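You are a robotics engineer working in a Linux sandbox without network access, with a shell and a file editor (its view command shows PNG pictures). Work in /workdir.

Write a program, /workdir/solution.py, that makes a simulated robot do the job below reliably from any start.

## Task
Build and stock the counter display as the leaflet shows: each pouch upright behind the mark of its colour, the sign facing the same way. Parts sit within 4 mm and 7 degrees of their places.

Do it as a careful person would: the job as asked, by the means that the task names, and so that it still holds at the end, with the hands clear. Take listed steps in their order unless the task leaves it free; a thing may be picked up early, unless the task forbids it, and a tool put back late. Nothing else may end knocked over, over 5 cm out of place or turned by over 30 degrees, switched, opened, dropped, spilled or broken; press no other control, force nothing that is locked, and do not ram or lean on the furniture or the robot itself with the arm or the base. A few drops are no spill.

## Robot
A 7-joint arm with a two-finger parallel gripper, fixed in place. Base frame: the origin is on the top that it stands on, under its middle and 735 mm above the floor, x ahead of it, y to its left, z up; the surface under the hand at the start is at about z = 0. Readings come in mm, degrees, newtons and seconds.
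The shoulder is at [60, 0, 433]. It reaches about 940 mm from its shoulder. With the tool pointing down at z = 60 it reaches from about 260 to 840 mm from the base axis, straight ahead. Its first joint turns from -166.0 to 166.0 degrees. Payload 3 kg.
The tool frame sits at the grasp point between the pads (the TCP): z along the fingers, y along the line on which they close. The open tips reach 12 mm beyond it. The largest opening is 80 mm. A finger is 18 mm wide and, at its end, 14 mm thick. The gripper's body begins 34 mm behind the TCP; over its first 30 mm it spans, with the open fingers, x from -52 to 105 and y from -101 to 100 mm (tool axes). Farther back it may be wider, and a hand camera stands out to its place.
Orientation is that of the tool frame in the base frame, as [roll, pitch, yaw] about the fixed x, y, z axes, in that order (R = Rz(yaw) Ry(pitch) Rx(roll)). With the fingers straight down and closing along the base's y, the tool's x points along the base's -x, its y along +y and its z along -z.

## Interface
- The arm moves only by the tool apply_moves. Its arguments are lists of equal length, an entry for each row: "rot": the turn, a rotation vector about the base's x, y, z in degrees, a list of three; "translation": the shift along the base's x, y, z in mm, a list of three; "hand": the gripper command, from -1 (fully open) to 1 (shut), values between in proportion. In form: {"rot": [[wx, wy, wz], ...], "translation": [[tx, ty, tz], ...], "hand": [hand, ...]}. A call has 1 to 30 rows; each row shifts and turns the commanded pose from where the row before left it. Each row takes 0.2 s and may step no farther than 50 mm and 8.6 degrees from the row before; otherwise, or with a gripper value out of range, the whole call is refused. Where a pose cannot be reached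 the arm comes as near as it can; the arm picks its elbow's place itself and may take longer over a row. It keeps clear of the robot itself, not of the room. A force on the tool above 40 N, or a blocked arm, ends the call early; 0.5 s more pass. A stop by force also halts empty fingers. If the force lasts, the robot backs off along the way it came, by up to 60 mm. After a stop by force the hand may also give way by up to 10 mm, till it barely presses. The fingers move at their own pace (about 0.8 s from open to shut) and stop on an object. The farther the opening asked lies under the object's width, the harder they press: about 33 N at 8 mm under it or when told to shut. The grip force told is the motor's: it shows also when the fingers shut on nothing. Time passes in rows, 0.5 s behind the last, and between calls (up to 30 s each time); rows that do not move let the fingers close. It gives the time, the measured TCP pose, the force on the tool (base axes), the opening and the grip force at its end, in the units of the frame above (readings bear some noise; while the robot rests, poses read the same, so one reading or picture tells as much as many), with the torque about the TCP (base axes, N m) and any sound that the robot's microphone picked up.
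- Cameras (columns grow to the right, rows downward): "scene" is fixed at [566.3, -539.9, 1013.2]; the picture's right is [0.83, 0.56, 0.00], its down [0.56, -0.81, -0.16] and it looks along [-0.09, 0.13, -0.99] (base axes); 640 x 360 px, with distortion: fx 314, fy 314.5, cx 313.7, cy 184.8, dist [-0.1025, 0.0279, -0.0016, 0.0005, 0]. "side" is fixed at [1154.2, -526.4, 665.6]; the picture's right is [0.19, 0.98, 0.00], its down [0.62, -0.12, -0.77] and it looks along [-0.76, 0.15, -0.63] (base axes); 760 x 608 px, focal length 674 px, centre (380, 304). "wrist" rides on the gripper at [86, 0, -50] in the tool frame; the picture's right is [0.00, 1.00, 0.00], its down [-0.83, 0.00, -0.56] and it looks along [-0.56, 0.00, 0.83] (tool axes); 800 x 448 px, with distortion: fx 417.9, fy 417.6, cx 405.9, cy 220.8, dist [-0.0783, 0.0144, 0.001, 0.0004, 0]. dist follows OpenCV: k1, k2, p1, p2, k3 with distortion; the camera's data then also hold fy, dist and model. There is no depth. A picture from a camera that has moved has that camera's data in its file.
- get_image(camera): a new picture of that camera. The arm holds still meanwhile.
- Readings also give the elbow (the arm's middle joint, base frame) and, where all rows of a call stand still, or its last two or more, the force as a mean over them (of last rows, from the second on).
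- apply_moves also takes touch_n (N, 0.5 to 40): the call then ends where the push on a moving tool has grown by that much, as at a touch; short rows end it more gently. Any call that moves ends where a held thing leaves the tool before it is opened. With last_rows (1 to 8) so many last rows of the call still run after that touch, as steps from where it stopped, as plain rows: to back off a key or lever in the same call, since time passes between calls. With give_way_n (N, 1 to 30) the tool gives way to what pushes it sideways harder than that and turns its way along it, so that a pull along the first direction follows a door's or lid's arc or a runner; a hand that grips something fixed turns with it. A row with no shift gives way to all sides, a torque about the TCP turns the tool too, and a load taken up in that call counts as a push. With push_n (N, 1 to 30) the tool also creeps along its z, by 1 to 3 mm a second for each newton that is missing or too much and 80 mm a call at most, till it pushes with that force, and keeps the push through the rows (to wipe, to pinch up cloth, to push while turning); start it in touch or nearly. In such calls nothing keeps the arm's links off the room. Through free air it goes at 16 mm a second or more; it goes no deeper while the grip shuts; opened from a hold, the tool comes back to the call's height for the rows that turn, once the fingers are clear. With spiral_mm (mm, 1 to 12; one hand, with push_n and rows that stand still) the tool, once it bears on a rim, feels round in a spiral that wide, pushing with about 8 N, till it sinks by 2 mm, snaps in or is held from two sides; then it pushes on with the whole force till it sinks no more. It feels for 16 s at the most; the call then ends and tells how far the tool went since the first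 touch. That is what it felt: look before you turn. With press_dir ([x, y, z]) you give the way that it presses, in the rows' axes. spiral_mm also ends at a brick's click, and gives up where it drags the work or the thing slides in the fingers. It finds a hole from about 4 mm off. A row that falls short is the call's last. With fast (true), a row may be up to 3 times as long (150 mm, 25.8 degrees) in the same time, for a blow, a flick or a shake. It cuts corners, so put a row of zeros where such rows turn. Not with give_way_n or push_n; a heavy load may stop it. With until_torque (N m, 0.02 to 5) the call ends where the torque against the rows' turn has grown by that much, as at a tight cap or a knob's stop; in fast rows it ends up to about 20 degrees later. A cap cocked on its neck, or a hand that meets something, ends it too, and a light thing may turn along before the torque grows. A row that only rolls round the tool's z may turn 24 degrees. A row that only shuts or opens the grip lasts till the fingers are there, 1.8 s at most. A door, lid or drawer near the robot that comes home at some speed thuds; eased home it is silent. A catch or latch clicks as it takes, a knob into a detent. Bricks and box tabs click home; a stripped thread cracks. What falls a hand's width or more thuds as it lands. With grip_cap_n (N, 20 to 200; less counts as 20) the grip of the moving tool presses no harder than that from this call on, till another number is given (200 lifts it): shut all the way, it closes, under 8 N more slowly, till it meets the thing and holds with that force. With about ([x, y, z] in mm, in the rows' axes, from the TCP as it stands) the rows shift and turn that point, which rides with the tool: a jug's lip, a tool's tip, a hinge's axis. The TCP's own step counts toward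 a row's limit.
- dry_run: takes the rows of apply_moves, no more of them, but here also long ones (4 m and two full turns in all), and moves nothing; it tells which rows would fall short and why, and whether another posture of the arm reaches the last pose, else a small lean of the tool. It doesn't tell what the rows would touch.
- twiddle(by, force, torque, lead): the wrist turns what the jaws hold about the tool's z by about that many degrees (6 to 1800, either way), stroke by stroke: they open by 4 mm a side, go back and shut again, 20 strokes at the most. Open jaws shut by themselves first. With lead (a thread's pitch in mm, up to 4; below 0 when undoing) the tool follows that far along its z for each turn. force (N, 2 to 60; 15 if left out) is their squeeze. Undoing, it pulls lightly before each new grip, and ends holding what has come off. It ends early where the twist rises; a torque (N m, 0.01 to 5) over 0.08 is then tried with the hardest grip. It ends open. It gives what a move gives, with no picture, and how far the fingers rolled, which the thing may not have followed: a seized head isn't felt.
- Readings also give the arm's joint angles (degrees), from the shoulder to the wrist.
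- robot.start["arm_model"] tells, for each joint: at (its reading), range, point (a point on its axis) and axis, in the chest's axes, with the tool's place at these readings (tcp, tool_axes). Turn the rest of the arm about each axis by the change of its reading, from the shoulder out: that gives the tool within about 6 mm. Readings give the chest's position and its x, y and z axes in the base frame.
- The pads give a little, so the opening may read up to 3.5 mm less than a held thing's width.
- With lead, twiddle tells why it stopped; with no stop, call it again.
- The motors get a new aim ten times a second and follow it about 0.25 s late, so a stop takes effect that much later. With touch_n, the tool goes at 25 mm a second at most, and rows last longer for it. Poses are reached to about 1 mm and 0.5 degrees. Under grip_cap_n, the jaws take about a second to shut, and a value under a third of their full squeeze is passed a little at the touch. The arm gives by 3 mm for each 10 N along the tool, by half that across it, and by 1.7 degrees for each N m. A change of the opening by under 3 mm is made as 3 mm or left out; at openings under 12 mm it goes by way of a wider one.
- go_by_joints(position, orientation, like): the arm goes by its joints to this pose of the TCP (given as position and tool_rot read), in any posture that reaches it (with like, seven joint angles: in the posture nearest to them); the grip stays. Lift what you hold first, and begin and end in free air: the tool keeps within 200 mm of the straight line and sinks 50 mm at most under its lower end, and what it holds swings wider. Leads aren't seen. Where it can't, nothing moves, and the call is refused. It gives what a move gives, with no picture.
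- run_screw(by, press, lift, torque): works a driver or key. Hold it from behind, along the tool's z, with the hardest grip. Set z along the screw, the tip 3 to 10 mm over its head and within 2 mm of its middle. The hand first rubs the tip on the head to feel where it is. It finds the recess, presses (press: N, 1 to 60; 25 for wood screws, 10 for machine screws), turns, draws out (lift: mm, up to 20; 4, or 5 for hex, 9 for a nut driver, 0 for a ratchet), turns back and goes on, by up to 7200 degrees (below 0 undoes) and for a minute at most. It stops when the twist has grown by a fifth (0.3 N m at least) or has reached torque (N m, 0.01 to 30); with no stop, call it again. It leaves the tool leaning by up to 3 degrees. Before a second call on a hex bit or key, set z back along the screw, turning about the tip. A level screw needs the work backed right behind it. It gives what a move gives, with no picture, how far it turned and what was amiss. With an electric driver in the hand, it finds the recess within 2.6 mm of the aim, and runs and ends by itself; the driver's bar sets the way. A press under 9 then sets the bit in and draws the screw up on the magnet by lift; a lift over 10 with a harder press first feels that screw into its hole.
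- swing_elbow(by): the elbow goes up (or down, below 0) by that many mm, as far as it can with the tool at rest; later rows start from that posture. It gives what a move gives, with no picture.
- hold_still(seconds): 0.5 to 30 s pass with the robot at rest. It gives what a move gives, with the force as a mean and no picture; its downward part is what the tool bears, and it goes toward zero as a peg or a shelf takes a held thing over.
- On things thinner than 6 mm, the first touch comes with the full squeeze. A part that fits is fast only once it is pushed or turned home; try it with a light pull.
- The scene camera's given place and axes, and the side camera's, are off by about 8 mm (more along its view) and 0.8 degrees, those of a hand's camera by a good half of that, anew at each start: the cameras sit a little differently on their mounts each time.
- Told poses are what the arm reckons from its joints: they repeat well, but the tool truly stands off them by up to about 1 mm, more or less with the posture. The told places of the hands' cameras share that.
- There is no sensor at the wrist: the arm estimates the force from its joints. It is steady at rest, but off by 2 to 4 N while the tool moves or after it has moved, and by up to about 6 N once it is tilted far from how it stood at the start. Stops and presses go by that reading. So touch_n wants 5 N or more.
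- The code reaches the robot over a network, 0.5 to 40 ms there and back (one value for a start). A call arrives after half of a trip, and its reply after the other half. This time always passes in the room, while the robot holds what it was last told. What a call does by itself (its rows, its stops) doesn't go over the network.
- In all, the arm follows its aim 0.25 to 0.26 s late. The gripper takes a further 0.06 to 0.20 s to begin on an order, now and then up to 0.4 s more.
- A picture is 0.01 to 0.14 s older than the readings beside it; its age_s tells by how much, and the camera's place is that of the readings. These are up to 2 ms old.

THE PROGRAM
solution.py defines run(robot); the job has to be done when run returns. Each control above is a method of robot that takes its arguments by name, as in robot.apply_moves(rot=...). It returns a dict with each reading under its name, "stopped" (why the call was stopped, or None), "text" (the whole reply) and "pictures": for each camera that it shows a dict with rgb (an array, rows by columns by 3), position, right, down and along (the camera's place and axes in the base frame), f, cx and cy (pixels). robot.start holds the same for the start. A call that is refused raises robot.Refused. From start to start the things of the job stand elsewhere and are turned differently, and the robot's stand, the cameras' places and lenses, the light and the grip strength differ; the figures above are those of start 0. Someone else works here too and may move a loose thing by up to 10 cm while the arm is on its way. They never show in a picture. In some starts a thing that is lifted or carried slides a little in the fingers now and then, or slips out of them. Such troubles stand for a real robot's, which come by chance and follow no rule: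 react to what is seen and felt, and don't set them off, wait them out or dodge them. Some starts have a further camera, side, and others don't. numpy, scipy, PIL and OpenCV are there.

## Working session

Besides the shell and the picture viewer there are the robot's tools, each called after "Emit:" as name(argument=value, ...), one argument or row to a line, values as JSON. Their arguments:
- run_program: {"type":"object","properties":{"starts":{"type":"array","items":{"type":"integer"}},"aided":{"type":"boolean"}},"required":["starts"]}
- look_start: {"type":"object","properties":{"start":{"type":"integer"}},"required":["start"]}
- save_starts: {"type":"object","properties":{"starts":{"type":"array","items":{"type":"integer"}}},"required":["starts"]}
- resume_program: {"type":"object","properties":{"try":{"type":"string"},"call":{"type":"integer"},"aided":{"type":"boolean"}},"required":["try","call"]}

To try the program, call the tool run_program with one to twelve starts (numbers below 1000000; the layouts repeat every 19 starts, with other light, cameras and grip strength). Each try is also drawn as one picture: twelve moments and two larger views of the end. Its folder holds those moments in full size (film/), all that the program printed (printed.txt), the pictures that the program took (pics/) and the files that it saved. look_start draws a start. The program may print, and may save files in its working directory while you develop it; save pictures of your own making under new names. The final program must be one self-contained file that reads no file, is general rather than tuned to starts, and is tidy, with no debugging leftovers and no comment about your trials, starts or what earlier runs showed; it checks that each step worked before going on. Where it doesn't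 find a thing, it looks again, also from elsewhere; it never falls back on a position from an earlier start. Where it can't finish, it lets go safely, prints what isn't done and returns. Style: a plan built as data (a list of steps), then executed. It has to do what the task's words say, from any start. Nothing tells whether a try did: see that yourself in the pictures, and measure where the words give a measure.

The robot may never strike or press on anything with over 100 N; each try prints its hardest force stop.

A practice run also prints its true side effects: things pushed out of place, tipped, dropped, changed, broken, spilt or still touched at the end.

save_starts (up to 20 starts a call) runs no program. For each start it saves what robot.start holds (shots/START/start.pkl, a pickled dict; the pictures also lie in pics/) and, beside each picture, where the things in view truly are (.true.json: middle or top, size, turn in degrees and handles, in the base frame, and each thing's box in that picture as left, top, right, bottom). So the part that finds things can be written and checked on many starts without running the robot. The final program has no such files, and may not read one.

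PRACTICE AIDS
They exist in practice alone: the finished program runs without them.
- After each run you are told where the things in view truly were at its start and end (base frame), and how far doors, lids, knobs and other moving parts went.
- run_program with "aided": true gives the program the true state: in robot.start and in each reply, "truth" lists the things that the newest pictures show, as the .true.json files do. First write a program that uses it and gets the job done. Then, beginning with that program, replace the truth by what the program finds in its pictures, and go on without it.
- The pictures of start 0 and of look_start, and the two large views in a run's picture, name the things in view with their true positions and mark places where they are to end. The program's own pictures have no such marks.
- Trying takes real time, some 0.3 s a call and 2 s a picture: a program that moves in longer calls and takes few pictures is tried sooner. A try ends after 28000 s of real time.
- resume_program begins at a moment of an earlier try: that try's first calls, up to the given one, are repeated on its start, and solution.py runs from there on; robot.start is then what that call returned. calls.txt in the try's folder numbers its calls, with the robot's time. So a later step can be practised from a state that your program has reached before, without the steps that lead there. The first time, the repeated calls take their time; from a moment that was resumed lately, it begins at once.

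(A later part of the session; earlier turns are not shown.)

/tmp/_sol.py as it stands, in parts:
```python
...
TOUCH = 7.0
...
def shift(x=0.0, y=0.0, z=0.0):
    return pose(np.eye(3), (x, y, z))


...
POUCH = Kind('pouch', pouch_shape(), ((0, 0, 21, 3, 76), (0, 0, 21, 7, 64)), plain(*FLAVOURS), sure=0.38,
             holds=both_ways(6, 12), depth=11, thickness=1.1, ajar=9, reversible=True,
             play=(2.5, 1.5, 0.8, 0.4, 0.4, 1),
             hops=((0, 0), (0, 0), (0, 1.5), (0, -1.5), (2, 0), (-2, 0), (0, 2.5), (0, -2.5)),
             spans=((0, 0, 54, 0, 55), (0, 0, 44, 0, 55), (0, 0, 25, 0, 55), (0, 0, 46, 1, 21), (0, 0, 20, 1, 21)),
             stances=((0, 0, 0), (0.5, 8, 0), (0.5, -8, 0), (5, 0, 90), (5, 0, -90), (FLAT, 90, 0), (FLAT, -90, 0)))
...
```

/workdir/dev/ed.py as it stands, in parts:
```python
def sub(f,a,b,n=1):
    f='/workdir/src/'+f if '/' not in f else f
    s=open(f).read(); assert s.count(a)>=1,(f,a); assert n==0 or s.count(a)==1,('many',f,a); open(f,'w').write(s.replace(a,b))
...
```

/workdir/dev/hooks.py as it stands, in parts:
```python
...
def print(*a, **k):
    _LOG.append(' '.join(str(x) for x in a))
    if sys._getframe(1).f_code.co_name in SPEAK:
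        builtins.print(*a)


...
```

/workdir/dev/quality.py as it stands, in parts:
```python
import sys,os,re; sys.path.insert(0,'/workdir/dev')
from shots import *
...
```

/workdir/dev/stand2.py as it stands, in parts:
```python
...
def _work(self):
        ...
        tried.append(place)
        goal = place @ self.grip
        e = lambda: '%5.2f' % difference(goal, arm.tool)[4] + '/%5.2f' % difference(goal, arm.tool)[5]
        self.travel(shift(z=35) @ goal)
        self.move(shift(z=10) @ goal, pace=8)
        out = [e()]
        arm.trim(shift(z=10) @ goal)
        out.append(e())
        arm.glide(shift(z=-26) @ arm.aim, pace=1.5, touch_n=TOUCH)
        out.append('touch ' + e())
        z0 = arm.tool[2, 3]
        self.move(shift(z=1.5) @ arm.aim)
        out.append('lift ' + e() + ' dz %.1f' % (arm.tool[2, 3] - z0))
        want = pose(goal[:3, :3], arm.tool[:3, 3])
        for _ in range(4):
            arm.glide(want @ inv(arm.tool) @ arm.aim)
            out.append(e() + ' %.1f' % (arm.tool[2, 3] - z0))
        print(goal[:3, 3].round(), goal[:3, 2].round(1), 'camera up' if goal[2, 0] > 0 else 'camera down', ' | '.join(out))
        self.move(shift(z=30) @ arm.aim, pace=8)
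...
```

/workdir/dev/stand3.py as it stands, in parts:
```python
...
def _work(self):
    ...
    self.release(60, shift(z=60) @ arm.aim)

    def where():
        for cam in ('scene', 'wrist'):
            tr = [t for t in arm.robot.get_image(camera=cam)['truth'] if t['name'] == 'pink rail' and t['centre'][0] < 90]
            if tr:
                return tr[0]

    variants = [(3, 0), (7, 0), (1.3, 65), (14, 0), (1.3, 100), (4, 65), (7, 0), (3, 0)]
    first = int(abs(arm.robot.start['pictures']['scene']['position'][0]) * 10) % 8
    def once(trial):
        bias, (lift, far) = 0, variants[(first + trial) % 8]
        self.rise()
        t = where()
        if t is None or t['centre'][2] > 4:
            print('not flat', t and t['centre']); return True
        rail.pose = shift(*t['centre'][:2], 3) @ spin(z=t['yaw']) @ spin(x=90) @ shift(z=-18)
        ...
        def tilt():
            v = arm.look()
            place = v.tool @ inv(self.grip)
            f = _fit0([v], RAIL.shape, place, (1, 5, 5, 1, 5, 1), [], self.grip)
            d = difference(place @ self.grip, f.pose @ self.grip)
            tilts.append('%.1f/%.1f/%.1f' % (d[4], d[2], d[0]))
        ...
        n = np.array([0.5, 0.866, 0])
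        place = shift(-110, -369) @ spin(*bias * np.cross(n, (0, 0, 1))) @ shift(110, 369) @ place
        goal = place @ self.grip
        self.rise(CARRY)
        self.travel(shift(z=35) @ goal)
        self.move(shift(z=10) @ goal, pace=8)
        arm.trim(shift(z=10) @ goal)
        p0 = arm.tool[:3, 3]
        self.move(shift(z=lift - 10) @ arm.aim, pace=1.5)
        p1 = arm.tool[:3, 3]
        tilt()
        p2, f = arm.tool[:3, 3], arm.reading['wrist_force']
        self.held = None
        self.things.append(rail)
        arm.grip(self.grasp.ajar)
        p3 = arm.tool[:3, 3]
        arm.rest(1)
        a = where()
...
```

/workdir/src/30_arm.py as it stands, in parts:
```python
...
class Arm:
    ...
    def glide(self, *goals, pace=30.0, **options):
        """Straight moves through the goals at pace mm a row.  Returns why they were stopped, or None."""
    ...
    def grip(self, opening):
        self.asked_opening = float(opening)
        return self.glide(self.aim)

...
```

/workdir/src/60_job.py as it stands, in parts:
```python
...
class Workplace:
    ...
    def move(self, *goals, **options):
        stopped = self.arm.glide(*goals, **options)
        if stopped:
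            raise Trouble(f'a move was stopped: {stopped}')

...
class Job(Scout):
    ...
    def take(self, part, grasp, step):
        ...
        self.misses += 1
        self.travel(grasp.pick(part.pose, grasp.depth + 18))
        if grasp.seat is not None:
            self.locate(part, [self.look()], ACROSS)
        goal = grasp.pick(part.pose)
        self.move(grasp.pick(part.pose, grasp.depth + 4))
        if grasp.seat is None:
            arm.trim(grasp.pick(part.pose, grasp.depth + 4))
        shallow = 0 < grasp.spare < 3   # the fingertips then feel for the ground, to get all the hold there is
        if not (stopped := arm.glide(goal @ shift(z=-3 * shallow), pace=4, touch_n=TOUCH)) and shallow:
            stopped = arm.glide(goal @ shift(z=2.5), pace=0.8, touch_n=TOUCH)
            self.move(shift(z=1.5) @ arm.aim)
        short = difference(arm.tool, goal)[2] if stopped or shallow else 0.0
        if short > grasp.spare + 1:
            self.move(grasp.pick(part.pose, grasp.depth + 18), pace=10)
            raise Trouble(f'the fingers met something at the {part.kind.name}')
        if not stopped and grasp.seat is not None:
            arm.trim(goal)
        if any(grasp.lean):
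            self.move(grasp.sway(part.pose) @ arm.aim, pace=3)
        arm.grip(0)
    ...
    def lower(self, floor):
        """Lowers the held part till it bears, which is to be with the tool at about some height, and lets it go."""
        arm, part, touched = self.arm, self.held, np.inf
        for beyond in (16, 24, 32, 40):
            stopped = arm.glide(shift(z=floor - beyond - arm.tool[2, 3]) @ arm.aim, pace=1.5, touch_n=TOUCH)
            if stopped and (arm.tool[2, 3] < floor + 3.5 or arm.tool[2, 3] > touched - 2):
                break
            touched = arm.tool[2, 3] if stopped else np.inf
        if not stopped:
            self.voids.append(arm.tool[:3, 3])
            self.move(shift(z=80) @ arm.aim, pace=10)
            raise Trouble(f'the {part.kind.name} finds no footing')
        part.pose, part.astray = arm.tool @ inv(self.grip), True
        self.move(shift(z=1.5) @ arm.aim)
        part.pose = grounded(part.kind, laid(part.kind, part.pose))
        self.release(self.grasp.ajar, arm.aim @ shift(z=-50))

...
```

```bash
cd /workdir; for s in 10 105 29; do echo == $s; grep "^bias\|^trouble\|passed\|^not\|Error" runs/059_start$s/log.txt | cut -c1-200; done
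```

```text
== 10
bias 0 lift 1.3 grip [104.   9.  18.] o 51.7 dn -0.2 -0.2 -0.2 dz 0.1 0.0 (-1, 110.0) (-1, 110.0) 0.1/-3.2/1.0 215.7
trouble a move was stopped: stopped in row 5: the held thing left th
bias 0 lift 7 grip [ 3. 12. 18.] o 51.7 dn -0.3 -0.4 -0.4 dz 0.1 0.1 (123, 3.0) (123, 3.0) -0.2/-3.9/-0.0 113.9
trouble a move was stopped: stopped in row 5: the held thing left th
bias 0 lift 3 grip [ 0.  9. 18.] o 51.7 dn -0.7 -0.6 -0.6 dz 0.0 0.0 (0, 110.0) (0, 110.0) -0.1/-3.5/-0.0 113.0
bias 0 lift 7 grip [-3. 12. 18.] o 51.7 dn 0.1 0.0 0.1 dz 0.1 0.1 (0, 110.0) (0, 110.0) -0.3/-3.5/-0.0 113.7
bias 0 lift 1.3 grip [-70.   9.  18.] o 51.7 dn -0.2 -0.2 -0.2 dz 0.2 0.2 (123, 3.0) (123, 3.0) 1.0/-2.1/0.4 181.7
bias 0 lift 14 grip [-4. 10. 18.] o 51.7 dn 0.2 0.1 0.2 dz -0.1 -0.1 (127, 3.0) (127, 3.0) -0.6/-3.7/-0.0 120.6
trouble a move was stopped: stopped in row 4: the held thing left th
== 105
bias 0 lift 3 grip [ 0.  9. 18.] o 51.7 dn 0.1 0.1 0.1 dz 0.1 0.0 (127, 3.0) (127, 3.0) 2.3/3.3/0.0 113.6
bias 0 lift 3 grip [-3. 12. 18.] o 51.7 dn -0.8 -0.8 -0.8 dz 0.0 0.1 (-25, 108.0) (-61, 93.0) 0.3/2.0/0.0 115.0
trouble a swing was stopped: the held thing left the tool; the comma
bias 0 lift 1.3 grip [-70.   9.  18.] o 51.7 dn -0.5 -0.5 -0.5 dz 0.0 0.0 (-23, 108.0) (-47, 101.0) 0.3/2.6/-0.1 185.0
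bias 0 lift 14 grip [ 0. 10. 18.] o 51.7 dn 0.2 0.3 0.3 dz -0.1 -0.1 (0, 110.0) (0, 110.0) 0.1/2.3/-0.0 124.1
bias 0 lift 1.3 grip [104.   9.  18.] o 51.7 dn -0.2 -0.2 -0.2 dz 0.1 0.1 (0, 110.0) (0, 110.0) -0.1/2.4/-0.4 215.7
bias 0 lift 4 grip [-70.   9.  18.] o 51.7 dn 1.0 0.9 0.9 dz 0.1 0.1 (-10, 106.0) (-34, 96.0) 5.6/2.6/-1.9 184.4
bias 0 lift 7 grip [ 0. 11. 18.] o 51.7 dn 0.4 0.5 0.5 dz 0.0 -0.1 (123, 3.0) (123, 3.0) 0.1/2.7/-0.0 117.1
trouble a move was stopped: stopped in row 5: the held thing left th
== 29
bias 0 lift 14 grip [ 0.  9. 18.] o 52.0 dn 0.1 0.2 0.2 dz -0.1 -0.1 (0, 110.0) (0, 110.0) -0.5/2.8/-0.0 124.2
bias 0 lift 1.3 grip [104.  11.  18.] o 52.0 dn -0.3 -0.3 -0.3 dz 0.0 0.0 (-21, 109.0) (-48, 100.0) -0.2/3.2/1.1 215.3
bias 0 lift 4 grip [-70.   9.  18.] o 52.0 dn -0.2 -0.3 -0.3 dz 0.1 0.1 (-2, 110.0) (-2, 110.0) 0.0/3.1/0.9 184.7
  [110] apply_moves t=181.9 p=[-45.0, -261.6, 13.7] F=[-0.6, -2.4, 0.8] o=52.3 j=[-115, 40, 4, 158, 6, -10, -178] stop=stopped in row 7: the force on the tool passed its limit at  []
bias 0 lift 7 grip [-3. 12. 18.] o 52.0 dn 0.0 -0.1 -0.1 dz 0.2 0.1 (0, 110.0) (0, 110.0) -0.3/3.3/0.0 114.1
  [140] apply_moves t=231.3 p=[-46.8, -257.9, 13.5] F=[-0.9, -2.3, -1.1] o=51.7 j=[-116, 40, 4, 159, 6, -11, -179] stop=stopped in row 7: the force on the tool passed its limit at  []
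bias 0 lift 3 grip [ 3. 11. 18.] o 52.0 dn -0.1 -0.1 -0.1 dz 0.1 0.1 (0, 110.0) (0, 110.0) -0.3/3.3/0.0 109.5
bias 0 lift 3 grip [-3. 12. 18.] o 52.0 dn -0.1 -0.1 -0.1 dz 0.1 0.0 (-1, 110.0) (-1, 110.0) -0.4/2.9/0.0 110.2
bias 0 lift 7 grip [ 3. 12. 18.] o 52.0 dn -0.2 -0.2 -0.2 dz 0.1 0.1 (-22, 108.0) (-60, 94.0) -0.4/3.3/0.0 113.5
bias 0 lift 1.3 grip [-70.   9.  18.] o 52.0 dn 0.2 0.2 0.2 dz 0.2 0.1 (124, 3.0) (124, 3.0) -0.3/3.1/0.2 181.5
bias 0 lift 14 grip [-3. 12. 18.] o 52.0 dn 0.5 0.5 0.5 dz -0.1 -0.1 (0, 110.0) (0, 110.0) -0.5/3.2/0.0 120.4
```

```bash
cd /workdir; python3 - <<'E'
import sys; sys.path.insert(0,'/workdir/dev')
from ed import *
sub('60_job.py','''        shallow = 0 < grasp.spare < 3   # the fingertips then feel for the ground, to get all the hold there is
        if not (stopped := arm.glide(goal @ shift(z=-3 * shallow), pace=4, touch_n=TOUCH)) and shallow:
            stopped = arm.glide(goal @ shift(z=2.5), pace=0.8, touch_n=TOUCH)
            self.move(shift(z=1.5) @ arm.aim)
''','''        shallow = 0 < grasp.spare < 3   # the fingertips then close in and feel for the ground, for all the hold there is
        stopped = arm.glide(goal @ shift(z=-0.7 * shallow), pace=2 if shallow else 4, touch_n=TOUCH)
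        if shallow and not stopped:
            stopped = arm.grip(grasp.width + 3) or arm.glide(goal @ shift(z=2.5), pace=0.8, touch_n=TOUCH)
''')
sub('60_job.py','''        """Lowers the held part till it bears, which is to be with the tool at about some height, and lets it go."""
''','''        """Lowers the held part till it bears, which is to be with the tool at about some height, and lets it go.

        A board is let go just clear of the counter; while it bears, the parting fingers tend to upset it.
        """
''')
sub('60_job.py','''        self.move(shift(z=1.5) @ arm.aim)
        part.pose = grounded''','''        self.move(shift(z=1.5 if part.kind is POUCH else 4.5) @ arm.aim)
        part.pose = grounded''')
p='dev/stand3.py'; s=open(p).read()
s=s.replace("variants = [(3, 0), (7, 0), (1.3, 65), (14, 0), (1.3, 100), (4, 65), (7, 0), (3, 0)]","variants = [(4.5, 0), (4.5, 0), (11, 0), (11, 0)] * 2")
s=s.replace("        self.move(shift(z=lift - 10) @ arm.aim, pace=1.5)\n","        arm.glide(shift(z=-26) @ arm.aim, pace=1.5, touch_n=TOUCH)\n        self.move(shift(z=lift) @ arm.aim)\n")
s=s.replace("        tilt()\n","")
open(p,'w').write(s)
E
dev/build.sh stand3; awk 'length>120' src/*.py
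```

```text
2533 solution.py
        shallow = 0 < grasp.spare < 3   # the fingertips then close in and feel for the ground, for all the hold there is
```

Emit:
run_program(
  starts=[10,105,29],
  aided=true,
)

```text
start 10: the program ran to its end; ended at 201 s after 105 calls; force stops 0; side effects: none; picture: runs/060_start10/film.png
truly, at the start (base frame, mm): display base middle [411.0, -418.0, 12.0], turned 76.0 degrees; display side middle [110.0, -260.0, 90.0], turned -4.0 degrees; display side middle [200.0, -265.0, 90.0], turned -4.0 degrees; blue step block middle [696.0, -484.0, 37.0], turned -3.0 degrees; pink rail middle [147.0, -475.0, 24.0], turned -4.0 degrees; pink rail middle [149.0, -435.0, 24.0], turned -4.0 degrees; pink rail middle [152.0, -396.0, 24.0], turned -4.0 degrees; yellow sign board middle [154.0, -356.0, 40.0], turned -4.0 degrees; chilli pouch middle [620.0, -417.0, 52.0], turned -3.0 degrees; lime pouch middle [700.0, -422.0, 52.0], turned -3.0 degrees; cheese pouch middle [780.0, -426.0, 52.0], turned -3.0 degrees; cheese pouch middle [624.0, -337.0, 52.0], turned -3.0 degrees; chilli pouch middle [704.0, -342.0, 52.0], turned -3.0 degrees; lime pouch middle [784.0, -346.0, 52.0], turned -3.0 degrees; counter display leaflet middle [491.0, -44.0, 133.0], turned 9.0 degrees
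truly, at the end (base frame, mm): display base middle [411.0, -418.0, 12.0], turned 76.0 degrees; display side middle [110.0, -260.0, 90.0], turned -4.0 degrees; display side middle [200.0, -265.0, 90.0], turned -4.0 degrees; blue step block middle [696.0, -484.0, 37.0], turned -3.0 degrees; pink rail middle [-124.0, -258.0, 8.0], turned 156.0 degrees; pink rail middle [149.0, -435.0, 24.0], turned -4.0 degrees; pink rail middle [152.0, -396.0, 24.0], turned -4.0 degrees; yellow sign board middle [154.0, -356.0, 40.0], turned -4.0 degrees; chilli pouch middle [620.0, -417.0, 52.0], turned -3.0 degrees; lime pouch middle [700.0, -422.0, 52.0], turned -3.0 degrees; cheese pouch middle [780.0, -426.0, 52.0], turned -3.0 degrees; cheese pouch middle [624.0, -337.0, 52.0], turned -3.0 degrees; chilli pouch middle [704.0, -342.0, 52.0], turned -3.0 degrees; lime pouch middle [784.0, -346.0, 52.0], turned -3.0 degrees; yellow t-shirt middle [-286.0, -295.0, 30.0], its own corners (two of the hem, then the upper outer ends) [[-227.0, -277.0, 1.0], [-277.0, -324.0, 1.0], [-395.0, -292.0, 1.0], [-311.0, -262.0, 1.0]], the middle of its top edge [-294.0, -261.0, 65.0], 18% lying open; display parts tray middle [155.0, -351.0, 13.0], turned -4.0 degrees
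solution.py:2493: UserWarning: Gimbal lock detected. Setting third angle to zero since it is not possible to uniquely determine all angles.
  self.travel(shift(z=35) @ goal)
Not done: left side, right side, step block, front rail, middle rail, back rail, back middle pouch, back left pouch, back right pouch, front middle pouch, front left pouch, front right pouch, sign
   base [ 411. -418.] 76.0 marks ('green', 'yellow', 'red')
END calls 105 pics 0 time 201.2 cpu 23

start 105: the program ran to its end; ended at 438 s after 235 calls; force stops 2, the hardest at 40 N; side effects: cd rail0 is still touched; picture: runs/060_start105/film.png
truly, at the start (base frame, mm): display base middle [411.0, -418.0, 12.0], turned 76.0 degrees; display side middle [110.0, -260.0, 90.0], turned -4.0 degrees; display side middle [200.0, -265.0, 90.0], turned -4.0 degrees; blue step block middle [696.0, -484.0, 37.0], turned -3.0 degrees; pink rail middle [147.0, -475.0, 24.0], turned -4.0 degrees; pink rail middle [149.0, -435.0, 24.0], turned -4.0 degrees; pink rail middle [152.0, -396.0, 24.0], turned -4.0 degrees; yellow sign board middle [154.0, -356.0, 40.0], turned -4.0 degrees; chilli pouch middle [620.0, -417.0, 52.0], turned -3.0 degrees; lime pouch middle [700.0, -422.0, 52.0], turned -3.0 degrees; cheese pouch middle [780.0, -426.0, 52.0], turned -3.0 degrees; cheese pouch middle [624.0, -337.0, 52.0], turned -3.0 degrees; chilli pouch middle [704.0, -342.0, 52.0], turned -3.0 degrees; lime pouch middle [784.0, -346.0, 52.0], turned -3.0 degrees; counter display leaflet middle [491.0, -44.0, 133.0], turned 9.0 degrees
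truly, at the end (base frame, mm): display base middle [411.0, -418.0, 12.0], turned 76.0 degrees; display side middle [110.0, -260.0, 90.0], turned -4.0 degrees; display side middle [200.0, -265.0, 90.0], turned -4.0 degrees; blue step block middle [696.0, -484.0, 37.0], turned -3.0 degrees; pink rail middle [-138.0, -418.0, 95.0], turned 60.0 degrees; pink rail middle [149.0, -435.0, 24.0], turned -4.0 degrees; pink rail middle [152.0, -396.0, 24.0], turned -4.0 degrees; yellow sign board middle [154.0, -356.0, 40.0], turned -4.0 degrees; chilli pouch middle [620.0, -417.0, 52.0], turned -3.0 degrees; lime pouch middle [700.0, -422.0, 52.0], turned -3.0 degrees; cheese pouch middle [780.0, -426.0, 52.0], turned -3.0 degrees; cheese pouch middle [624.0, -337.0, 52.0], turned -3.0 degrees; chilli pouch middle [704.0, -342.0, 52.0], turned -3.0 degrees; lime pouch middle [784.0, -346.0, 52.0], turned -3.0 degrees; yellow t-shirt middle [-286.0, -301.0, 33.0], its own corners (two of the hem, then the upper outer ends) [[-226.0, -277.0, 1.0], [-277.0, -324.0, 1.0], [-392.0, -290.0, 1.0], [-310.0, -262.0, 1.0]], the middle of its top edge [-300.0, -278.0, 75.0], 17% lying open; display parts tray middle [155.0, -351.0, 13.0], turned -4.0 degrees
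solution.py:2493: UserWarning: Gimbal lock detected. Setting third angle to zero since it is not possible to uniquely determine all angles.
  self.travel(shift(z=35) @ goal)
Not done: left side, right side, step block, front rail, middle rail, back rail, back middle pouch, back left pouch, back right pouch, front middle pouch, front left pouch, front right pouch, sign
   base [ 411. -418.] 76.0 marks ('green', 'yellow', 'red')
END calls 235 pics 0 time 438.3 cpu 37

start 29: the program ran to its end; ended at 225 s after 126 calls; force stops 0; side effects: none; picture: runs/060_start29/film.png
truly, at the start (base frame, mm): display base middle [411.0, -418.0, 12.0], turned 76.0 degrees; display side middle [110.0, -260.0, 90.0], turned -4.0 degrees; display side middle [200.0, -265.0, 90.0], turned -4.0 degrees; blue step block middle [696.0, -484.0, 37.0], turned -3.0 degrees; pink rail middle [147.0, -475.0, 24.0], turned -4.0 degrees; pink rail middle [149.0, -435.0, 24.0], turned -4.0 degrees; pink rail middle [152.0, -396.0, 24.0], turned -4.0 degrees; yellow sign board middle [154.0, -356.0, 40.0], turned -4.0 degrees; chilli pouch middle [620.0, -417.0, 52.0], turned -3.0 degrees; lime pouch middle [700.0, -422.0, 52.0], turned -3.0 degrees; cheese pouch middle [780.0, -426.0, 52.0], turned -3.0 degrees; cheese pouch middle [624.0, -337.0, 52.0], turned -3.0 degrees; chilli pouch middle [704.0, -342.0, 52.0], turned -3.0 degrees; lime pouch middle [784.0, -346.0, 52.0], turned -3.0 degrees; display parts tray middle [155.0, -351.0, 13.0], turned -4.0 degrees; counter display leaflet middle [491.0, -44.0, 133.0], turned 9.0 degrees
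truly, at the end (base frame, mm): display base middle [411.0, -418.0, 12.0], turned 76.0 degrees; display side middle [110.0, -260.0, 90.0], turned -4.0 degrees; display side middle [200.0, -265.0, 90.0], turned -4.0 degrees; blue step block middle [696.0, -484.0, 37.0], turned -3.0 degrees; pink rail middle [-34.0, -269.0, 8.0], turned 55.0 degrees; pink rail middle [149.0, -435.0, 24.0], turned -4.0 degrees; pink rail middle [152.0, -396.0, 24.0], turned -4.0 degrees; yellow sign board middle [154.0, -356.0, 40.0], turned -4.0 degrees; chilli pouch middle [620.0, -417.0, 52.0], turned -3.0 degrees; lime pouch middle [700.0, -422.0, 52.0], turned -3.0 degrees; cheese pouch middle [780.0, -426.0, 52.0], turned -3.0 degrees; cheese pouch middle [624.0, -337.0, 52.0], turned -3.0 degrees; chilli pouch middle [704.0, -342.0, 52.0], turned -3.0 degrees; lime pouch middle [784.0, -346.0, 52.0], turned -3.0 degrees; yellow t-shirt middle [-286.0, -301.0, 35.0], its own corners (two of the hem, then the upper outer ends) [[-226.0, -277.0, 1.0], [-277.0, -324.0, 1.0], [-392.0, -290.0, 1.0], [-311.0, -262.0, 1.0]], the middle of its top edge [-302.0, -280.0, 77.0], 17% lying open
solution.py:2493: UserWarning: Gimbal lock detected. Setting third angle to zero since it is not possible to uniquely determine all angles.
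  self.travel(shift(z=35) @ goal)
Not done: left side, right side, step block, front rail, middle rail, back rail, back middle pouch, back left pouch, back right pouch, front middle pouch, front left pouch, front right pouch, sign
   base [ 411. -418.] 76.0 marks ('green', 'yellow', 'red')
END calls 126 pics 0 time 224.6 cpu 22
```

```bash
cd /workdir; for s in 10 105 29; do echo == $s; grep "^bias\|^trouble\|passed\|^not\|Error" runs/060_start$s/log.txt | cut -c1-200; done
```

```text
== 10
bias 0 lift 4.5 grip [ 0.  9. 18.] o 51.7 dn 0.3 0.3 0.2 dz 0.0 -0.1 (-28, 107.0) (-61, 91.0) 114.3
bias 0 lift 4.5 grip [ 0.  9. 18.] o 51.7 dn -0.2 -0.2 -0.2 dz 0.0 0.0 (-28, 107.0) (-61, 92.0) 118.4
bias 0 lift 11 grip [ 0.  9. 18.] o 51.7 dn 0.0 0.0 -0.0 dz 0.0 0.0 (1, 110.0) (1, 110.0) 121.1
trouble a swing was stopped: the held thing left the tool; the comma
not flat [-124.0, -258.0, 8.0]
== 105
  [24] apply_moves t=49.6 p=[-82.0, -310.1, 12.5] F=[2.4, 0.3, 1.1] o=35.0 j=[-115, 42, 1, 153, 3, -15, -27] stop=stopped in row 1: the force on the tool passed its limit at  []
bias 0 lift 11 grip [ 0.  9. 18.] o 51.7 dn 0.5 0.5 0.5 dz 0.0 0.0 (0, 110.0) (0, 110.0) 121.0
bias 0 lift 4.5 grip [-4. 11. 18.] o 51.7 dn -0.3 -0.3 -0.2 dz 0.0 0.0 (0, 110.0) (0, 110.0) 111.5
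bias 0 lift 4.5 grip [ 4. 10. 18.] o 51.7 dn 0.5 0.5 0.6 dz 0.0 -0.1 (124, 3.0) (124, 3.0) 111.4
bias 0 lift 11 grip [-4. 11. 18.] o 51.7 dn 0.3 0.3 0.1 dz 0.0 0.0 (-23, 108.0) (-57, 95.0) 119.5
trouble a swing was stopped: the held thing left the tool; the comma
bias 0 lift 4.5 grip [ 0.  9. 18.] o 51.7 dn 0.1 0.1 -0.0 dz 0.0 0.0 (1, 110.0) (1, 110.0) 114.7
  [168] apply_moves t=315.4 p=[-47.1, -257.6, 13.6] F=[0.1, 0.9, -0.6] o=38.8 j=[-116, 40, 4, 158, 8, -11, -182] stop=stopped in row 4: the force on the tool passed its limit at  []
bias 0 lift 4.5 grip [ 4. 11. 18.] o 51.7 dn 0.3 0.3 0.3 dz 0.0 0.0 (124, 3.0) (124, 3.0) 110.1
bias 0 lift 11 grip [-4. 10. 18.] o 51.7 dn -0.2 -0.2 0.0 dz 0.0 -0.8 (0, 110.0) (0, 110.0) 118.6
bias 0 lift 11 grip [ 4. 11. 18.] o 51.7 dn 0.8 0.8 -0.0 dz 0.0 0.5 (-24, 108.0) (-56, 95.0) 119.5
== 29
bias 0 lift 11 grip [ 0.  9. 18.] o 52.0 dn -0.4 -0.4 -0.4 dz 0.0 0.0 (-29, 107.0) (-60, 92.0) 120.9
bias 0 lift 4.5 grip [ 0.  9. 18.] o 52.0 dn 0.3 0.3 0.7 dz 0.0 0.1 (1, 110.0) (1, 110.0) 113.5
bias 0 lift 4.5 grip [ 4. 11. 18.] o 51.7 dn -0.0 -0.0 0.0 dz 0.0 0.3 (0, 110.0) (0, 110.0) 111.3
bias 0 lift 11 grip [-4. 10. 18.] o 52.0 dn -0.3 -0.3 -0.4 dz 0.0 0.1 (0, 110.0) (0, 110.0) 118.1
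not flat [-34.0, -269.0, 8.0]
```

```bash
cd /workdir; python3 - <<'E'
import sys; sys.path.insert(0,'/workdir/dev')
from ed import *
sub('60_job.py','''# the fingertips then close in and feel for the ground, for all the hold there is''','''# the tips then close in and feel for the ground, for all the hold there is''')
E
awk 'length>120' src/*.py; diff -r src_053 src; cp -r src src_061; dev/build.sh final; grep -n "open(\|pickle\|truth\|import " solution.py
```

```text
diff -r src_053/30_arm.py src/30_arm.py
148c148,150
<         except self.robot.Refused as refusal:
---
>         except self.robot.Refused:
>             if not splits:
>                 return self.glide(goal)
152,153d153
<             if not splits:
<                 return str(refusal)
diff -r src_053/60_job.py src/60_job.py
142c142
<         self.voids = []         # places where a part that was lowered met nothing
---
>         self.voids = []         # places to which a part could not be brought, or where it met nothing when lowered
312c312
<         """Finds all anew; with a part in the hand, only the display."""
---
>         """Finds all anew; with a part in the hand, only the display, if that is where the part is to go."""
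315c315
<             return self.find_display()
---
>             return None if self.grasp.seat is None else self.find_display()
425,426c425,428
<         shallow = 0 < grasp.spare < 3   # the fingertips then rest on the ground, to get all the hold there is
<         stopped = arm.glide(goal @ shift(z=2 * shallow), pace=4, touch_n=TOUCH)
---
>         shallow = 0 < grasp.spare < 3   # the tips then close in and feel for the ground, for all the hold there is
>         stopped = arm.glide(goal @ shift(z=-0.7 * shallow), pace=2 if shallow else 4, touch_n=TOUCH)
>         if shallow and not stopped:
>             stopped = arm.grip(grasp.width + 3) or arm.glide(goal @ shift(z=2.5), pace=0.8, touch_n=TOUCH)
452c454,457
<         """Lowers the held part till it bears, which is to be with the tool at about some height, and lets it go."""
---
>         """Lowers the held part till it bears, which is to be with the tool at about some height, and lets it go.
> 
>         A board is let go just clear of the counter; while it bears, the parting fingers tend to upset it.
>         """
464c469
<         self.move(shift(z=1.5) @ arm.aim)
---
>         self.move(shift(z=1.5 if part.kind is POUCH else 4.5) @ arm.aim)
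475a481
>         self.voids.append(place[:3, 3])
476a483
>         self.voids.pop()
2255 solution.py
2:import math
3:from collections import Counter, defaultdict
4:from dataclasses import dataclass, replace
5:from functools import lru_cache
6:from itertools import islice, permutations, product
8:import cv2
9:import numpy as np
10:from numpy.linalg import inv
11:from scipy.optimize import least_squares
12:from scipy.spatial import ConvexHull, cKDTree
13:from scipy.spatial.transform import Rotation
```

Emit:
run_program(
  starts=[400,401,402,403],
)

```text
start 400: the program ran to its end; ended at 1161 s after 689 calls; force stops 0; side effects: none; picture: runs/061_start400/film.png
truly, at the start (base frame, mm): display base middle [426.0, -286.0, 12.0], turned 78.0 degrees; display side middle [56.0, -221.0, 90.0], turned 2.0 degrees; display side middle [146.0, -218.0, 90.0], turned 2.0 degrees; blue step block middle [671.0, -396.0, 37.0], turned -5.0 degrees; pink rail middle [113.0, -432.0, 24.0], turned 2.0 degrees; pink rail middle [112.0, -392.0, 24.0], turned 2.0 degrees; pink rail middle [110.0, -352.0, 24.0], turned 2.0 degrees; yellow sign board middle [109.0, -312.0, 40.0], turned 2.0 degrees; chilli pouch middle [597.0, -326.0, 52.0], turned -5.0 degrees; lime pouch middle [677.0, -334.0, 52.0], turned -5.0 degrees; cheese pouch middle [756.0, -341.0, 52.0], turned -5.0 degrees; cheese pouch middle [604.0, -247.0, 52.0], turned -5.0 degrees; chilli pouch middle [684.0, -254.0, 52.0], turned -5.0 degrees; lime pouch middle [764.0, -261.0, 52.0], turned -5.0 degrees; counter display leaflet middle [394.0, -5.0, 133.0], turned -4.0 degrees; display parts tray middle [109.0, -307.0, 13.0], turned 2.0 degrees
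truly, at the end (base frame, mm): display base middle [424.0, -285.0, 12.0], turned 78.0 degrees; display side middle [445.0, -193.0, 94.0], turned 77.0 degrees; display side middle [403.0, -378.0, 94.0], turned 78.0 degrees; blue step block middle [417.0, -283.0, 47.0], turned 78.0 degrees; pink rail middle [463.0, -294.0, 48.0], turned -103.0 degrees; pink rail middle [432.0, -287.0, 88.0], turned -103.0 degrees; pink rail middle [401.0, -280.0, 123.0], turned -103.0 degrees; yellow sign board middle [385.0, -276.0, 176.0], turned 78.0 degrees; chilli pouch middle [429.0, -224.0, 110.0], turned 77.0 degrees; lime pouch middle [403.0, -341.0, 110.0], turned -102.0 degrees; cheese pouch middle [416.0, -283.0, 110.0], turned 78.0 degrees; cheese pouch middle [448.0, -290.0, 70.0], turned -103.0 degrees; chilli pouch middle [460.0, -232.0, 70.0], turned 77.0 degrees; lime pouch middle [436.0, -347.0, 70.0], turned 78.0 degrees; counter display leaflet middle [394.0, -5.0, 133.0], turned -4.0 degrees; pouch tray middle [681.0, -289.0, 13.0], turned -5.0 degrees
The display is done.

start 401: the program ran to its end; ended at 1161 s after 712 calls; force stops 0; side effects: none; picture: runs/061_start401/film.png
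truly, at the start (base frame, mm): display base middle [418.0, -267.0, 12.0], turned 77.0 degrees; display side middle [63.0, -213.0, 90.0], turned 1.0 degrees; display side middle [153.0, -212.0, 90.0], turned 1.0 degrees; blue step block middle [675.0, -425.0, 37.0], turned -6.0 degrees; pink rail middle [115.0, -426.0, 24.0], turned 1.0 degrees; pink rail middle [115.0, -386.0, 24.0], turned 1.0 degrees; pink rail middle [115.0, -346.0, 24.0], turned 1.0 degrees; yellow sign board middle [114.0, -306.0, 40.0], turned 1.0 degrees; chilli pouch middle [602.0, -354.0, 52.0], turned -6.0 degrees; lime pouch middle [682.0, -363.0, 52.0], turned -6.0 degrees; cheese pouch middle [761.0, -371.0, 52.0], turned -6.0 degrees; cheese pouch middle [611.0, -275.0, 52.0], turned -6.0 degrees; chilli pouch middle [690.0, -283.0, 52.0], turned -6.0 degrees; lime pouch middle [770.0, -292.0, 52.0], turned -6.0 degrees; display parts tray middle [114.0, -301.0, 13.0], turned 1.0 degrees
truly, at the end (base frame, mm): display base middle [416.0, -266.0, 12.0], turned 77.0 degrees; display side middle [437.0, -173.0, 94.0], turned 78.0 degrees; display side middle [396.0, -359.0, 94.0], turned 77.0 degrees; blue step block middle [408.0, -265.0, 47.0], turned 77.0 degrees; pink rail middle [456.0, -276.0, 48.0], turned -103.0 degrees; pink rail middle [425.0, -268.0, 88.0], turned -103.0 degrees; pink rail middle [393.0, -262.0, 123.0], turned 77.0 degrees; yellow sign board middle [378.0, -258.0, 176.0], turned 77.0 degrees; chilli pouch middle [453.0, -213.0, 70.0], turned 77.0 degrees; lime pouch middle [427.0, -329.0, 70.0], turned 78.0 degrees; cheese pouch middle [408.0, -264.0, 110.0], turned 78.0 degrees; cheese pouch middle [440.0, -271.0, 70.0], turned 78.0 degrees; chilli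 pouch middle [422.0, -207.0, 110.0], turned 77.0 degrees; lime pouch middle [395.0, -322.0, 110.0], turned -103.0 degrees; counter display leaflet middle [445.0, 7.0, 133.0], turned -6.0 degrees; pouch tray middle [687.0, -318.0, 13.0], turned -6.0 degrees
The display is done.

start 402: the program ran to its end; ended at 1159 s after 698 calls; force stops 0; side effects: none; picture: runs/061_start402/film.png
truly, at the start (base frame, mm): display base middle [540.0, 50.0, 12.0], turned -150.0 degrees; display side middle [670.0, -306.0, 90.0], turned 135.0 degrees; display side middle [606.0, -243.0, 90.0], turned 135.0 degrees; blue step block middle [374.0, 303.0, 37.0], turned 135.0 degrees; pink rail middle [785.0, -120.0, 24.0], turned 135.0 degrees; pink rail middle [757.0, -148.0, 24.0], turned 135.0 degrees; pink rail middle [728.0, -177.0, 24.0], turned 135.0 degrees; yellow sign board middle [700.0, -205.0, 40.0], turned 135.0 degrees; chilli pouch middle [386.0, 202.0, 52.0], turned 135.0 degrees; lime pouch middle [329.0, 259.0, 52.0], turned 135.0 degrees; cheese pouch middle [273.0, 315.0, 52.0], turned 135.0 degrees; cheese pouch middle [329.0, 146.0, 52.0], turned 135.0 degrees; chilli pouch middle [272.0, 202.0, 52.0], turned 135.0 degrees; lime pouch middle [216.0, 259.0, 52.0], turned 135.0 degrees; pouch tray middle [297.0, 227.0, 13.0], turned 135.0 degrees
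truly, at the end (base frame, mm): display base middle [540.0, 50.0, 12.0], turned -150.0 degrees; display side middle [622.0, 97.0, 94.0], turned -150.0 degrees; display side middle [458.0, 2.0, 94.0], turned -150.0 degrees; blue step block middle [543.0, 43.0, 47.0], turned -150.0 degrees; pink rail middle [521.0, 84.0, 48.0], turned 30.0 degrees; pink rail middle [536.0, 56.0, 88.0], turned 30.0 degrees; pink rail middle [553.0, 29.0, 123.0], turned 30.0 degrees; yellow sign board middle [560.0, 15.0, 176.0], turned -150.0 degrees; chilli pouch middle [476.0, 41.0, 70.0], turned 30.0 degrees; lime pouch middle [579.0, 100.0, 70.0], turned -149.0 degrees; cheese pouch middle [528.0, 71.0, 70.0], turned 30.0 degrees; cheese pouch middle [545.0, 43.0, 110.0], turned 30.0 degrees; chilli pouch middle [493.0, 12.0, 110.0], turned -150.0 degrees; lime pouch middle [596.0, 73.0, 110.0], turned 30.0 degrees; pouch tray middle [297.0, 227.0, 13.0], turned 135.0 degrees
The display is done.

start 403: the program ran to its end; ended at 1306 s after 772 calls; force stops 0; side effects: none; picture: runs/061_start403/film.png
truly, at the start (base frame, mm): display base middle [401.0, 373.0, 12.0], turned 98.0 degrees; display side middle [707.0, 257.0, 90.0], turned 180.0 degrees; display side middle [617.0, 257.0, 90.0], turned 180.0 degrees; blue step block middle [66.0, 490.0, 37.0], turned -178.0 degrees; pink rail middle [658.0, 470.0, 24.0], turned 180.0 degrees; pink rail middle [658.0, 430.0, 24.0], turned 180.0 degrees; pink rail middle [658.0, 390.0, 24.0], turned 180.0 degrees; yellow sign board middle [658.0, 350.0, 40.0], turned 180.0 degrees; chilli pouch middle [149.0, 430.0, 52.0], turned -178.0 degrees; lime pouch middle [69.0, 427.0, 52.0], turned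 -178.0 degrees; cheese pouch middle [-11.0, 424.0, 52.0], turned -178.0 degrees; cheese pouch middle [152.0, 350.0, 52.0], turned -178.0 degrees; chilli pouch middle [72.0, 347.0, 52.0], turned -178.0 degrees; lime pouch middle [-8.0, 344.0, 52.0], turned -178.0 degrees; pouch tray middle [70.0, 382.0, 13.0], turned -178.0 degrees
truly, at the end (base frame, mm): display base middle [400.0, 373.0, 12.0], turned 98.0 degrees; display side middle [387.0, 467.0, 94.0], turned 98.0 degrees; display side middle [413.0, 279.0, 94.0], turned 98.0 degrees; blue step block middle [392.0, 371.0, 47.0], turned 98.0 degrees; pink rail middle [439.0, 379.0, 48.0], turned 98.0 degrees; pink rail middle [408.0, 374.0, 88.0], turned 98.0 degrees; pink rail middle [376.0, 369.0, 123.0], turned 98.0 degrees; yellow sign board middle [360.0, 368.0, 176.0], turned 98.0 degrees; chilli pouch middle [415.0, 435.0, 70.0], turned 98.0 degrees; lime pouch middle [432.0, 319.0, 70.0], turned 98.0 degrees; cheese pouch middle [424.0, 377.0, 70.0], turned 98.0 degrees; cheese pouch middle [392.0, 372.0, 110.0], turned -82.0 degrees; chilli pouch middle [383.0, 431.0, 110.0], turned -82.0 degrees; lime pouch middle [399.0, 314.0, 110.0], turned 98.0 degrees; counter display leaflet middle [421.0, 40.0, 133.0], turned 178.0 degrees; display parts tray middle [658.0, 345.0, 13.0], turned 180.0 degrees
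Setback: a move was stopped: stopped in row 6: the held thing left the tool; the commanded pose is now the measured one
The display is done.
```

```bash
cd /workdir; cat dev/chk.py; ls runs/061_start400; cat > dev/chk2.py <<'E'
"""stdin: the 'truly, at the end' lines -> worst errors against the seats"""
import sys,re,math,numpy as np
SEAT={'display side':[(-95.2,0,94),(95.2,0,94)],'blue step block':[(0,8,47)],'pink rail':[(0,-40,48),(0,-8,88),(0,24,123.2)],'yellow sign board':[(0,40,176)]}
for line in sys.stdin:
    L=[(n.strip(),np.array(eval(p)),float(t)) for n,p,t in re.findall(r'([a-z ]+) middle (\[[^\]]*\]), turned (-?[\d.]+)',line)]
    if not L: continue
    _,b,yaw=L[0]; c,s=math.cos(math.radians(yaw)),math.sin(math.radians(yaw)); out=[]; cols={}
    for n,p,t in L[1:]:
        seats=[(x,y,z) for x in(-59.1,0,59.1) for y,z in((8.3,110),(-24.3,70))] if n.endswith('pouch') else SEAT.get(n)
        if not seats: continue
        d=p-b; q=np.array([c*d[0]+s*d[1],-s*d[0]+c*d[1],p[2]]); k=min(seats,key=lambda k:np.linalg.norm(q-k))
        per=180 if n.endswith(('pouch','rail')) else 360
        out.append((round(float(np.linalg.norm(q-k)),1),round(abs((t-yaw+per/2)%per-per/2)),n))
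        if n.endswith('pouch'): cols.setdefault(k[0],[]).append(n.split()[0])
    print(line[:4],len(out),'parts; worst',max(out),'turn',max(o[1] for o in out),[cols[k] for k in sorted(cols)])
E
python3 dev/chk2.py <<'E'
400 : display base middle [424.0, -285.0, 12.0], turned 78.0 degrees; display side middle [445.0, -193.0, 94.0], turned 77.0 degrees; display side middle [403.0, -378.0, 94.0], turned 78.0 degrees; blue step block middle [417.0, -283.0, 47.0], turned 78.0 degrees; pink rail middle [463.0, -294.0, 48.0], turned -103.0 degrees; pink rail middle [432.0, -287.0, 88.0], turned -103.0 degrees; pink rail middle [401.0, -280.0, 123.0], turned -103.0 degrees; yellow sign board middle [385.0, -276.0, 176.0], turned 78.0 degrees; chilli pouch middle [429.0, -224.0, 110.0], turned 77.0 degrees; lime pouch middle [403.0, -341.0, 110.0], turned -102.0 degrees; cheese pouch middle [416.0, -283.0, 110.0], turned 78.0 degrees; cheese pouch middle [448.0, -290.0, 70.0], turned -103.0 degrees; chilli pouch middle [460.0, -232.0, 70.0], turned 77.0 degrees; lime pouch middle [436.0, -347.0, 70.0], turned 78.0 degrees
401 : display base middle [416.0, -266.0, 12.0], turned 77.0 degrees; display side middle [437.0, -173.0, 94.0], turned 78.0 degrees; display side middle [396.0, -359.0, 94.0], turned 77.0 degrees; blue step block middle [408.0, -265.0, 47.0], turned 77.0 degrees; pink rail middle [456.0, -276.0, 48.0], turned -103.0 degrees; pink rail middle [425.0, -268.0, 88.0], turned -103.0 degrees; pink rail middle [393.0, -262.0, 123.0], turned 77.0 degrees; yellow sign board middle [378.0, -258.0, 176.0], turned 77.0 degrees; chilli pouch middle [453.0, -213.0, 70.0], turned 77.0 degrees; lime pouch middle [427.0, -329.0, 70.0], turned 78.0 degrees; cheese pouch middle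 [408.0, -264.0, 110.0], turned 78.0 degrees; cheese pouch middle [440.0, -271.0, 70.0], turned 78.0 degrees; chilli pouch middle [422.0, -207.0, 110.0], turned 77.0 degrees; lime pouch middle [395.0, -322.0, 110.0], turned -103.0 degrees
402 : display base middle [540.0, 50.0, 12.0], turned -150.0 degrees; display side middle [622.0, 97.0, 94.0], turned -150.0 degrees; display side middle [458.0, 2.0, 94.0], turned -150.0 degrees; blue step block middle [543.0, 43.0, 47.0], turned -150.0 degrees; pink rail middle [521.0, 84.0, 48.0], turned 30.0 degrees; pink rail middle [536.0, 56.0, 88.0], turned 30.0 degrees; pink rail middle [553.0, 29.0, 123.0], turned 30.0 degrees; yellow sign board middle [560.0, 15.0, 176.0], turned -150.0 degrees; chilli pouch middle [476.0, 41.0, 70.0], turned 30.0 degrees; lime pouch middle [579.0, 100.0, 70.0], turned -149.0 degrees; cheese pouch middle [528.0, 71.0, 70.0], turned 30.0 degrees; cheese pouch middle [545.0, 43.0, 110.0], turned 30.0 degrees; chilli pouch middle [493.0, 12.0, 110.0], turned -150.0 degrees; lime pouch middle [596.0, 73.0, 110.0], turned 30.0 degrees
403 : display base middle [400.0, 373.0, 12.0], turned 98.0 degrees; display side middle [387.0, 467.0, 94.0], turned 98.0 degrees; display side middle [413.0, 279.0, 94.0], turned 98.0 degrees; blue step block middle [392.0, 371.0, 47.0], turned 98.0 degrees; pink rail middle [439.0, 379.0, 48.0], turned 98.0 degrees; pink rail middle [408.0, 374.0, 88.0], turned 98.0 degrees; pink rail middle [376.0, 369.0, 123.0], turned 98.0 degrees; yellow sign board middle [360.0, 368.0, 176.0], turned 98.0 degrees; chilli pouch middle [415.0, 435.0, 70.0], turned 98.0 degrees; lime pouch middle [432.0, 319.0, 70.0], turned 98.0 degrees; cheese pouch middle [424.0, 377.0, 70.0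], turned 98.0 degrees; cheese pouch middle [392.0, 372.0, 110.0], turned -82.0 degrees; chilli pouch middle [383.0, 431.0, 110.0], turned -82.0 degrees; lime pouch middle [399.0, 314.0, 110.0], turned 98.0 degrees
E
```

```text
"""usage: chk.py  (reads lines: name bx by yaw  then x y z triples)"""
import sys, numpy as np
S=[('side',-95.2,0,94),('side',95.2,0,94),('step',0,8,47),('rail',0,-40,48),('rail',0,-8,88),('rail',0,24,123),('sign',0,40,176)]
S+=[('pouch',x,8.3,110) for x in(-59.1,0,59.1)]+[('pouch',x,-24.3,70) for x in(-59.1,0,59.1)]
for line in sys.stdin:
    w=line.replace(',',' ').split()
    if not w: continue
    v=np.array(w[1:],float); b=v[:2]; a=np.radians(v[2]); R=np.array([[np.cos(a),np.sin(a)],[-np.sin(a),np.cos(a)]])
    out=[]
    for p in v[3:].reshape(-1,3):
        q=np.r_[R@(p[:2]-b),p[2]]
        s=min(S,key=lambda s:np.linalg.norm(q-s[1:])); d=q-s[1:]
        out.append(f'{s[0]} {d[0]:.1f},{d[1]:.1f}'+(f',z{d[2]:.0f}' if abs(d[2])>1 else ''))
    print(w[0],' | '.join(out))
calls.txt
film
film.png
pics
printed.txt
solution.py
400  13 parts; worst (1.7, 1, 'chilli pouch') turn 1 [['lime', 'lime'], ['cheese', 'cheese'], ['chilli', 'chilli']]
401  13 parts; worst (1.5, 0, 'pink rail') turn 1 [['lime', 'lime'], ['cheese', 'cheese'], ['chilli', 'chilli']]
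402  13 parts; worst (1.3, 0, 'chilli pouch') turn 1 [['lime', 'lime'], ['cheese', 'cheese'], ['chilli', 'chilli']]
403  13 parts; worst (1.2, 0, 'lime pouch') turn 0 [['lime', 'lime'], ['cheese', 'cheese'], ['chilli', 'chilli']]
```

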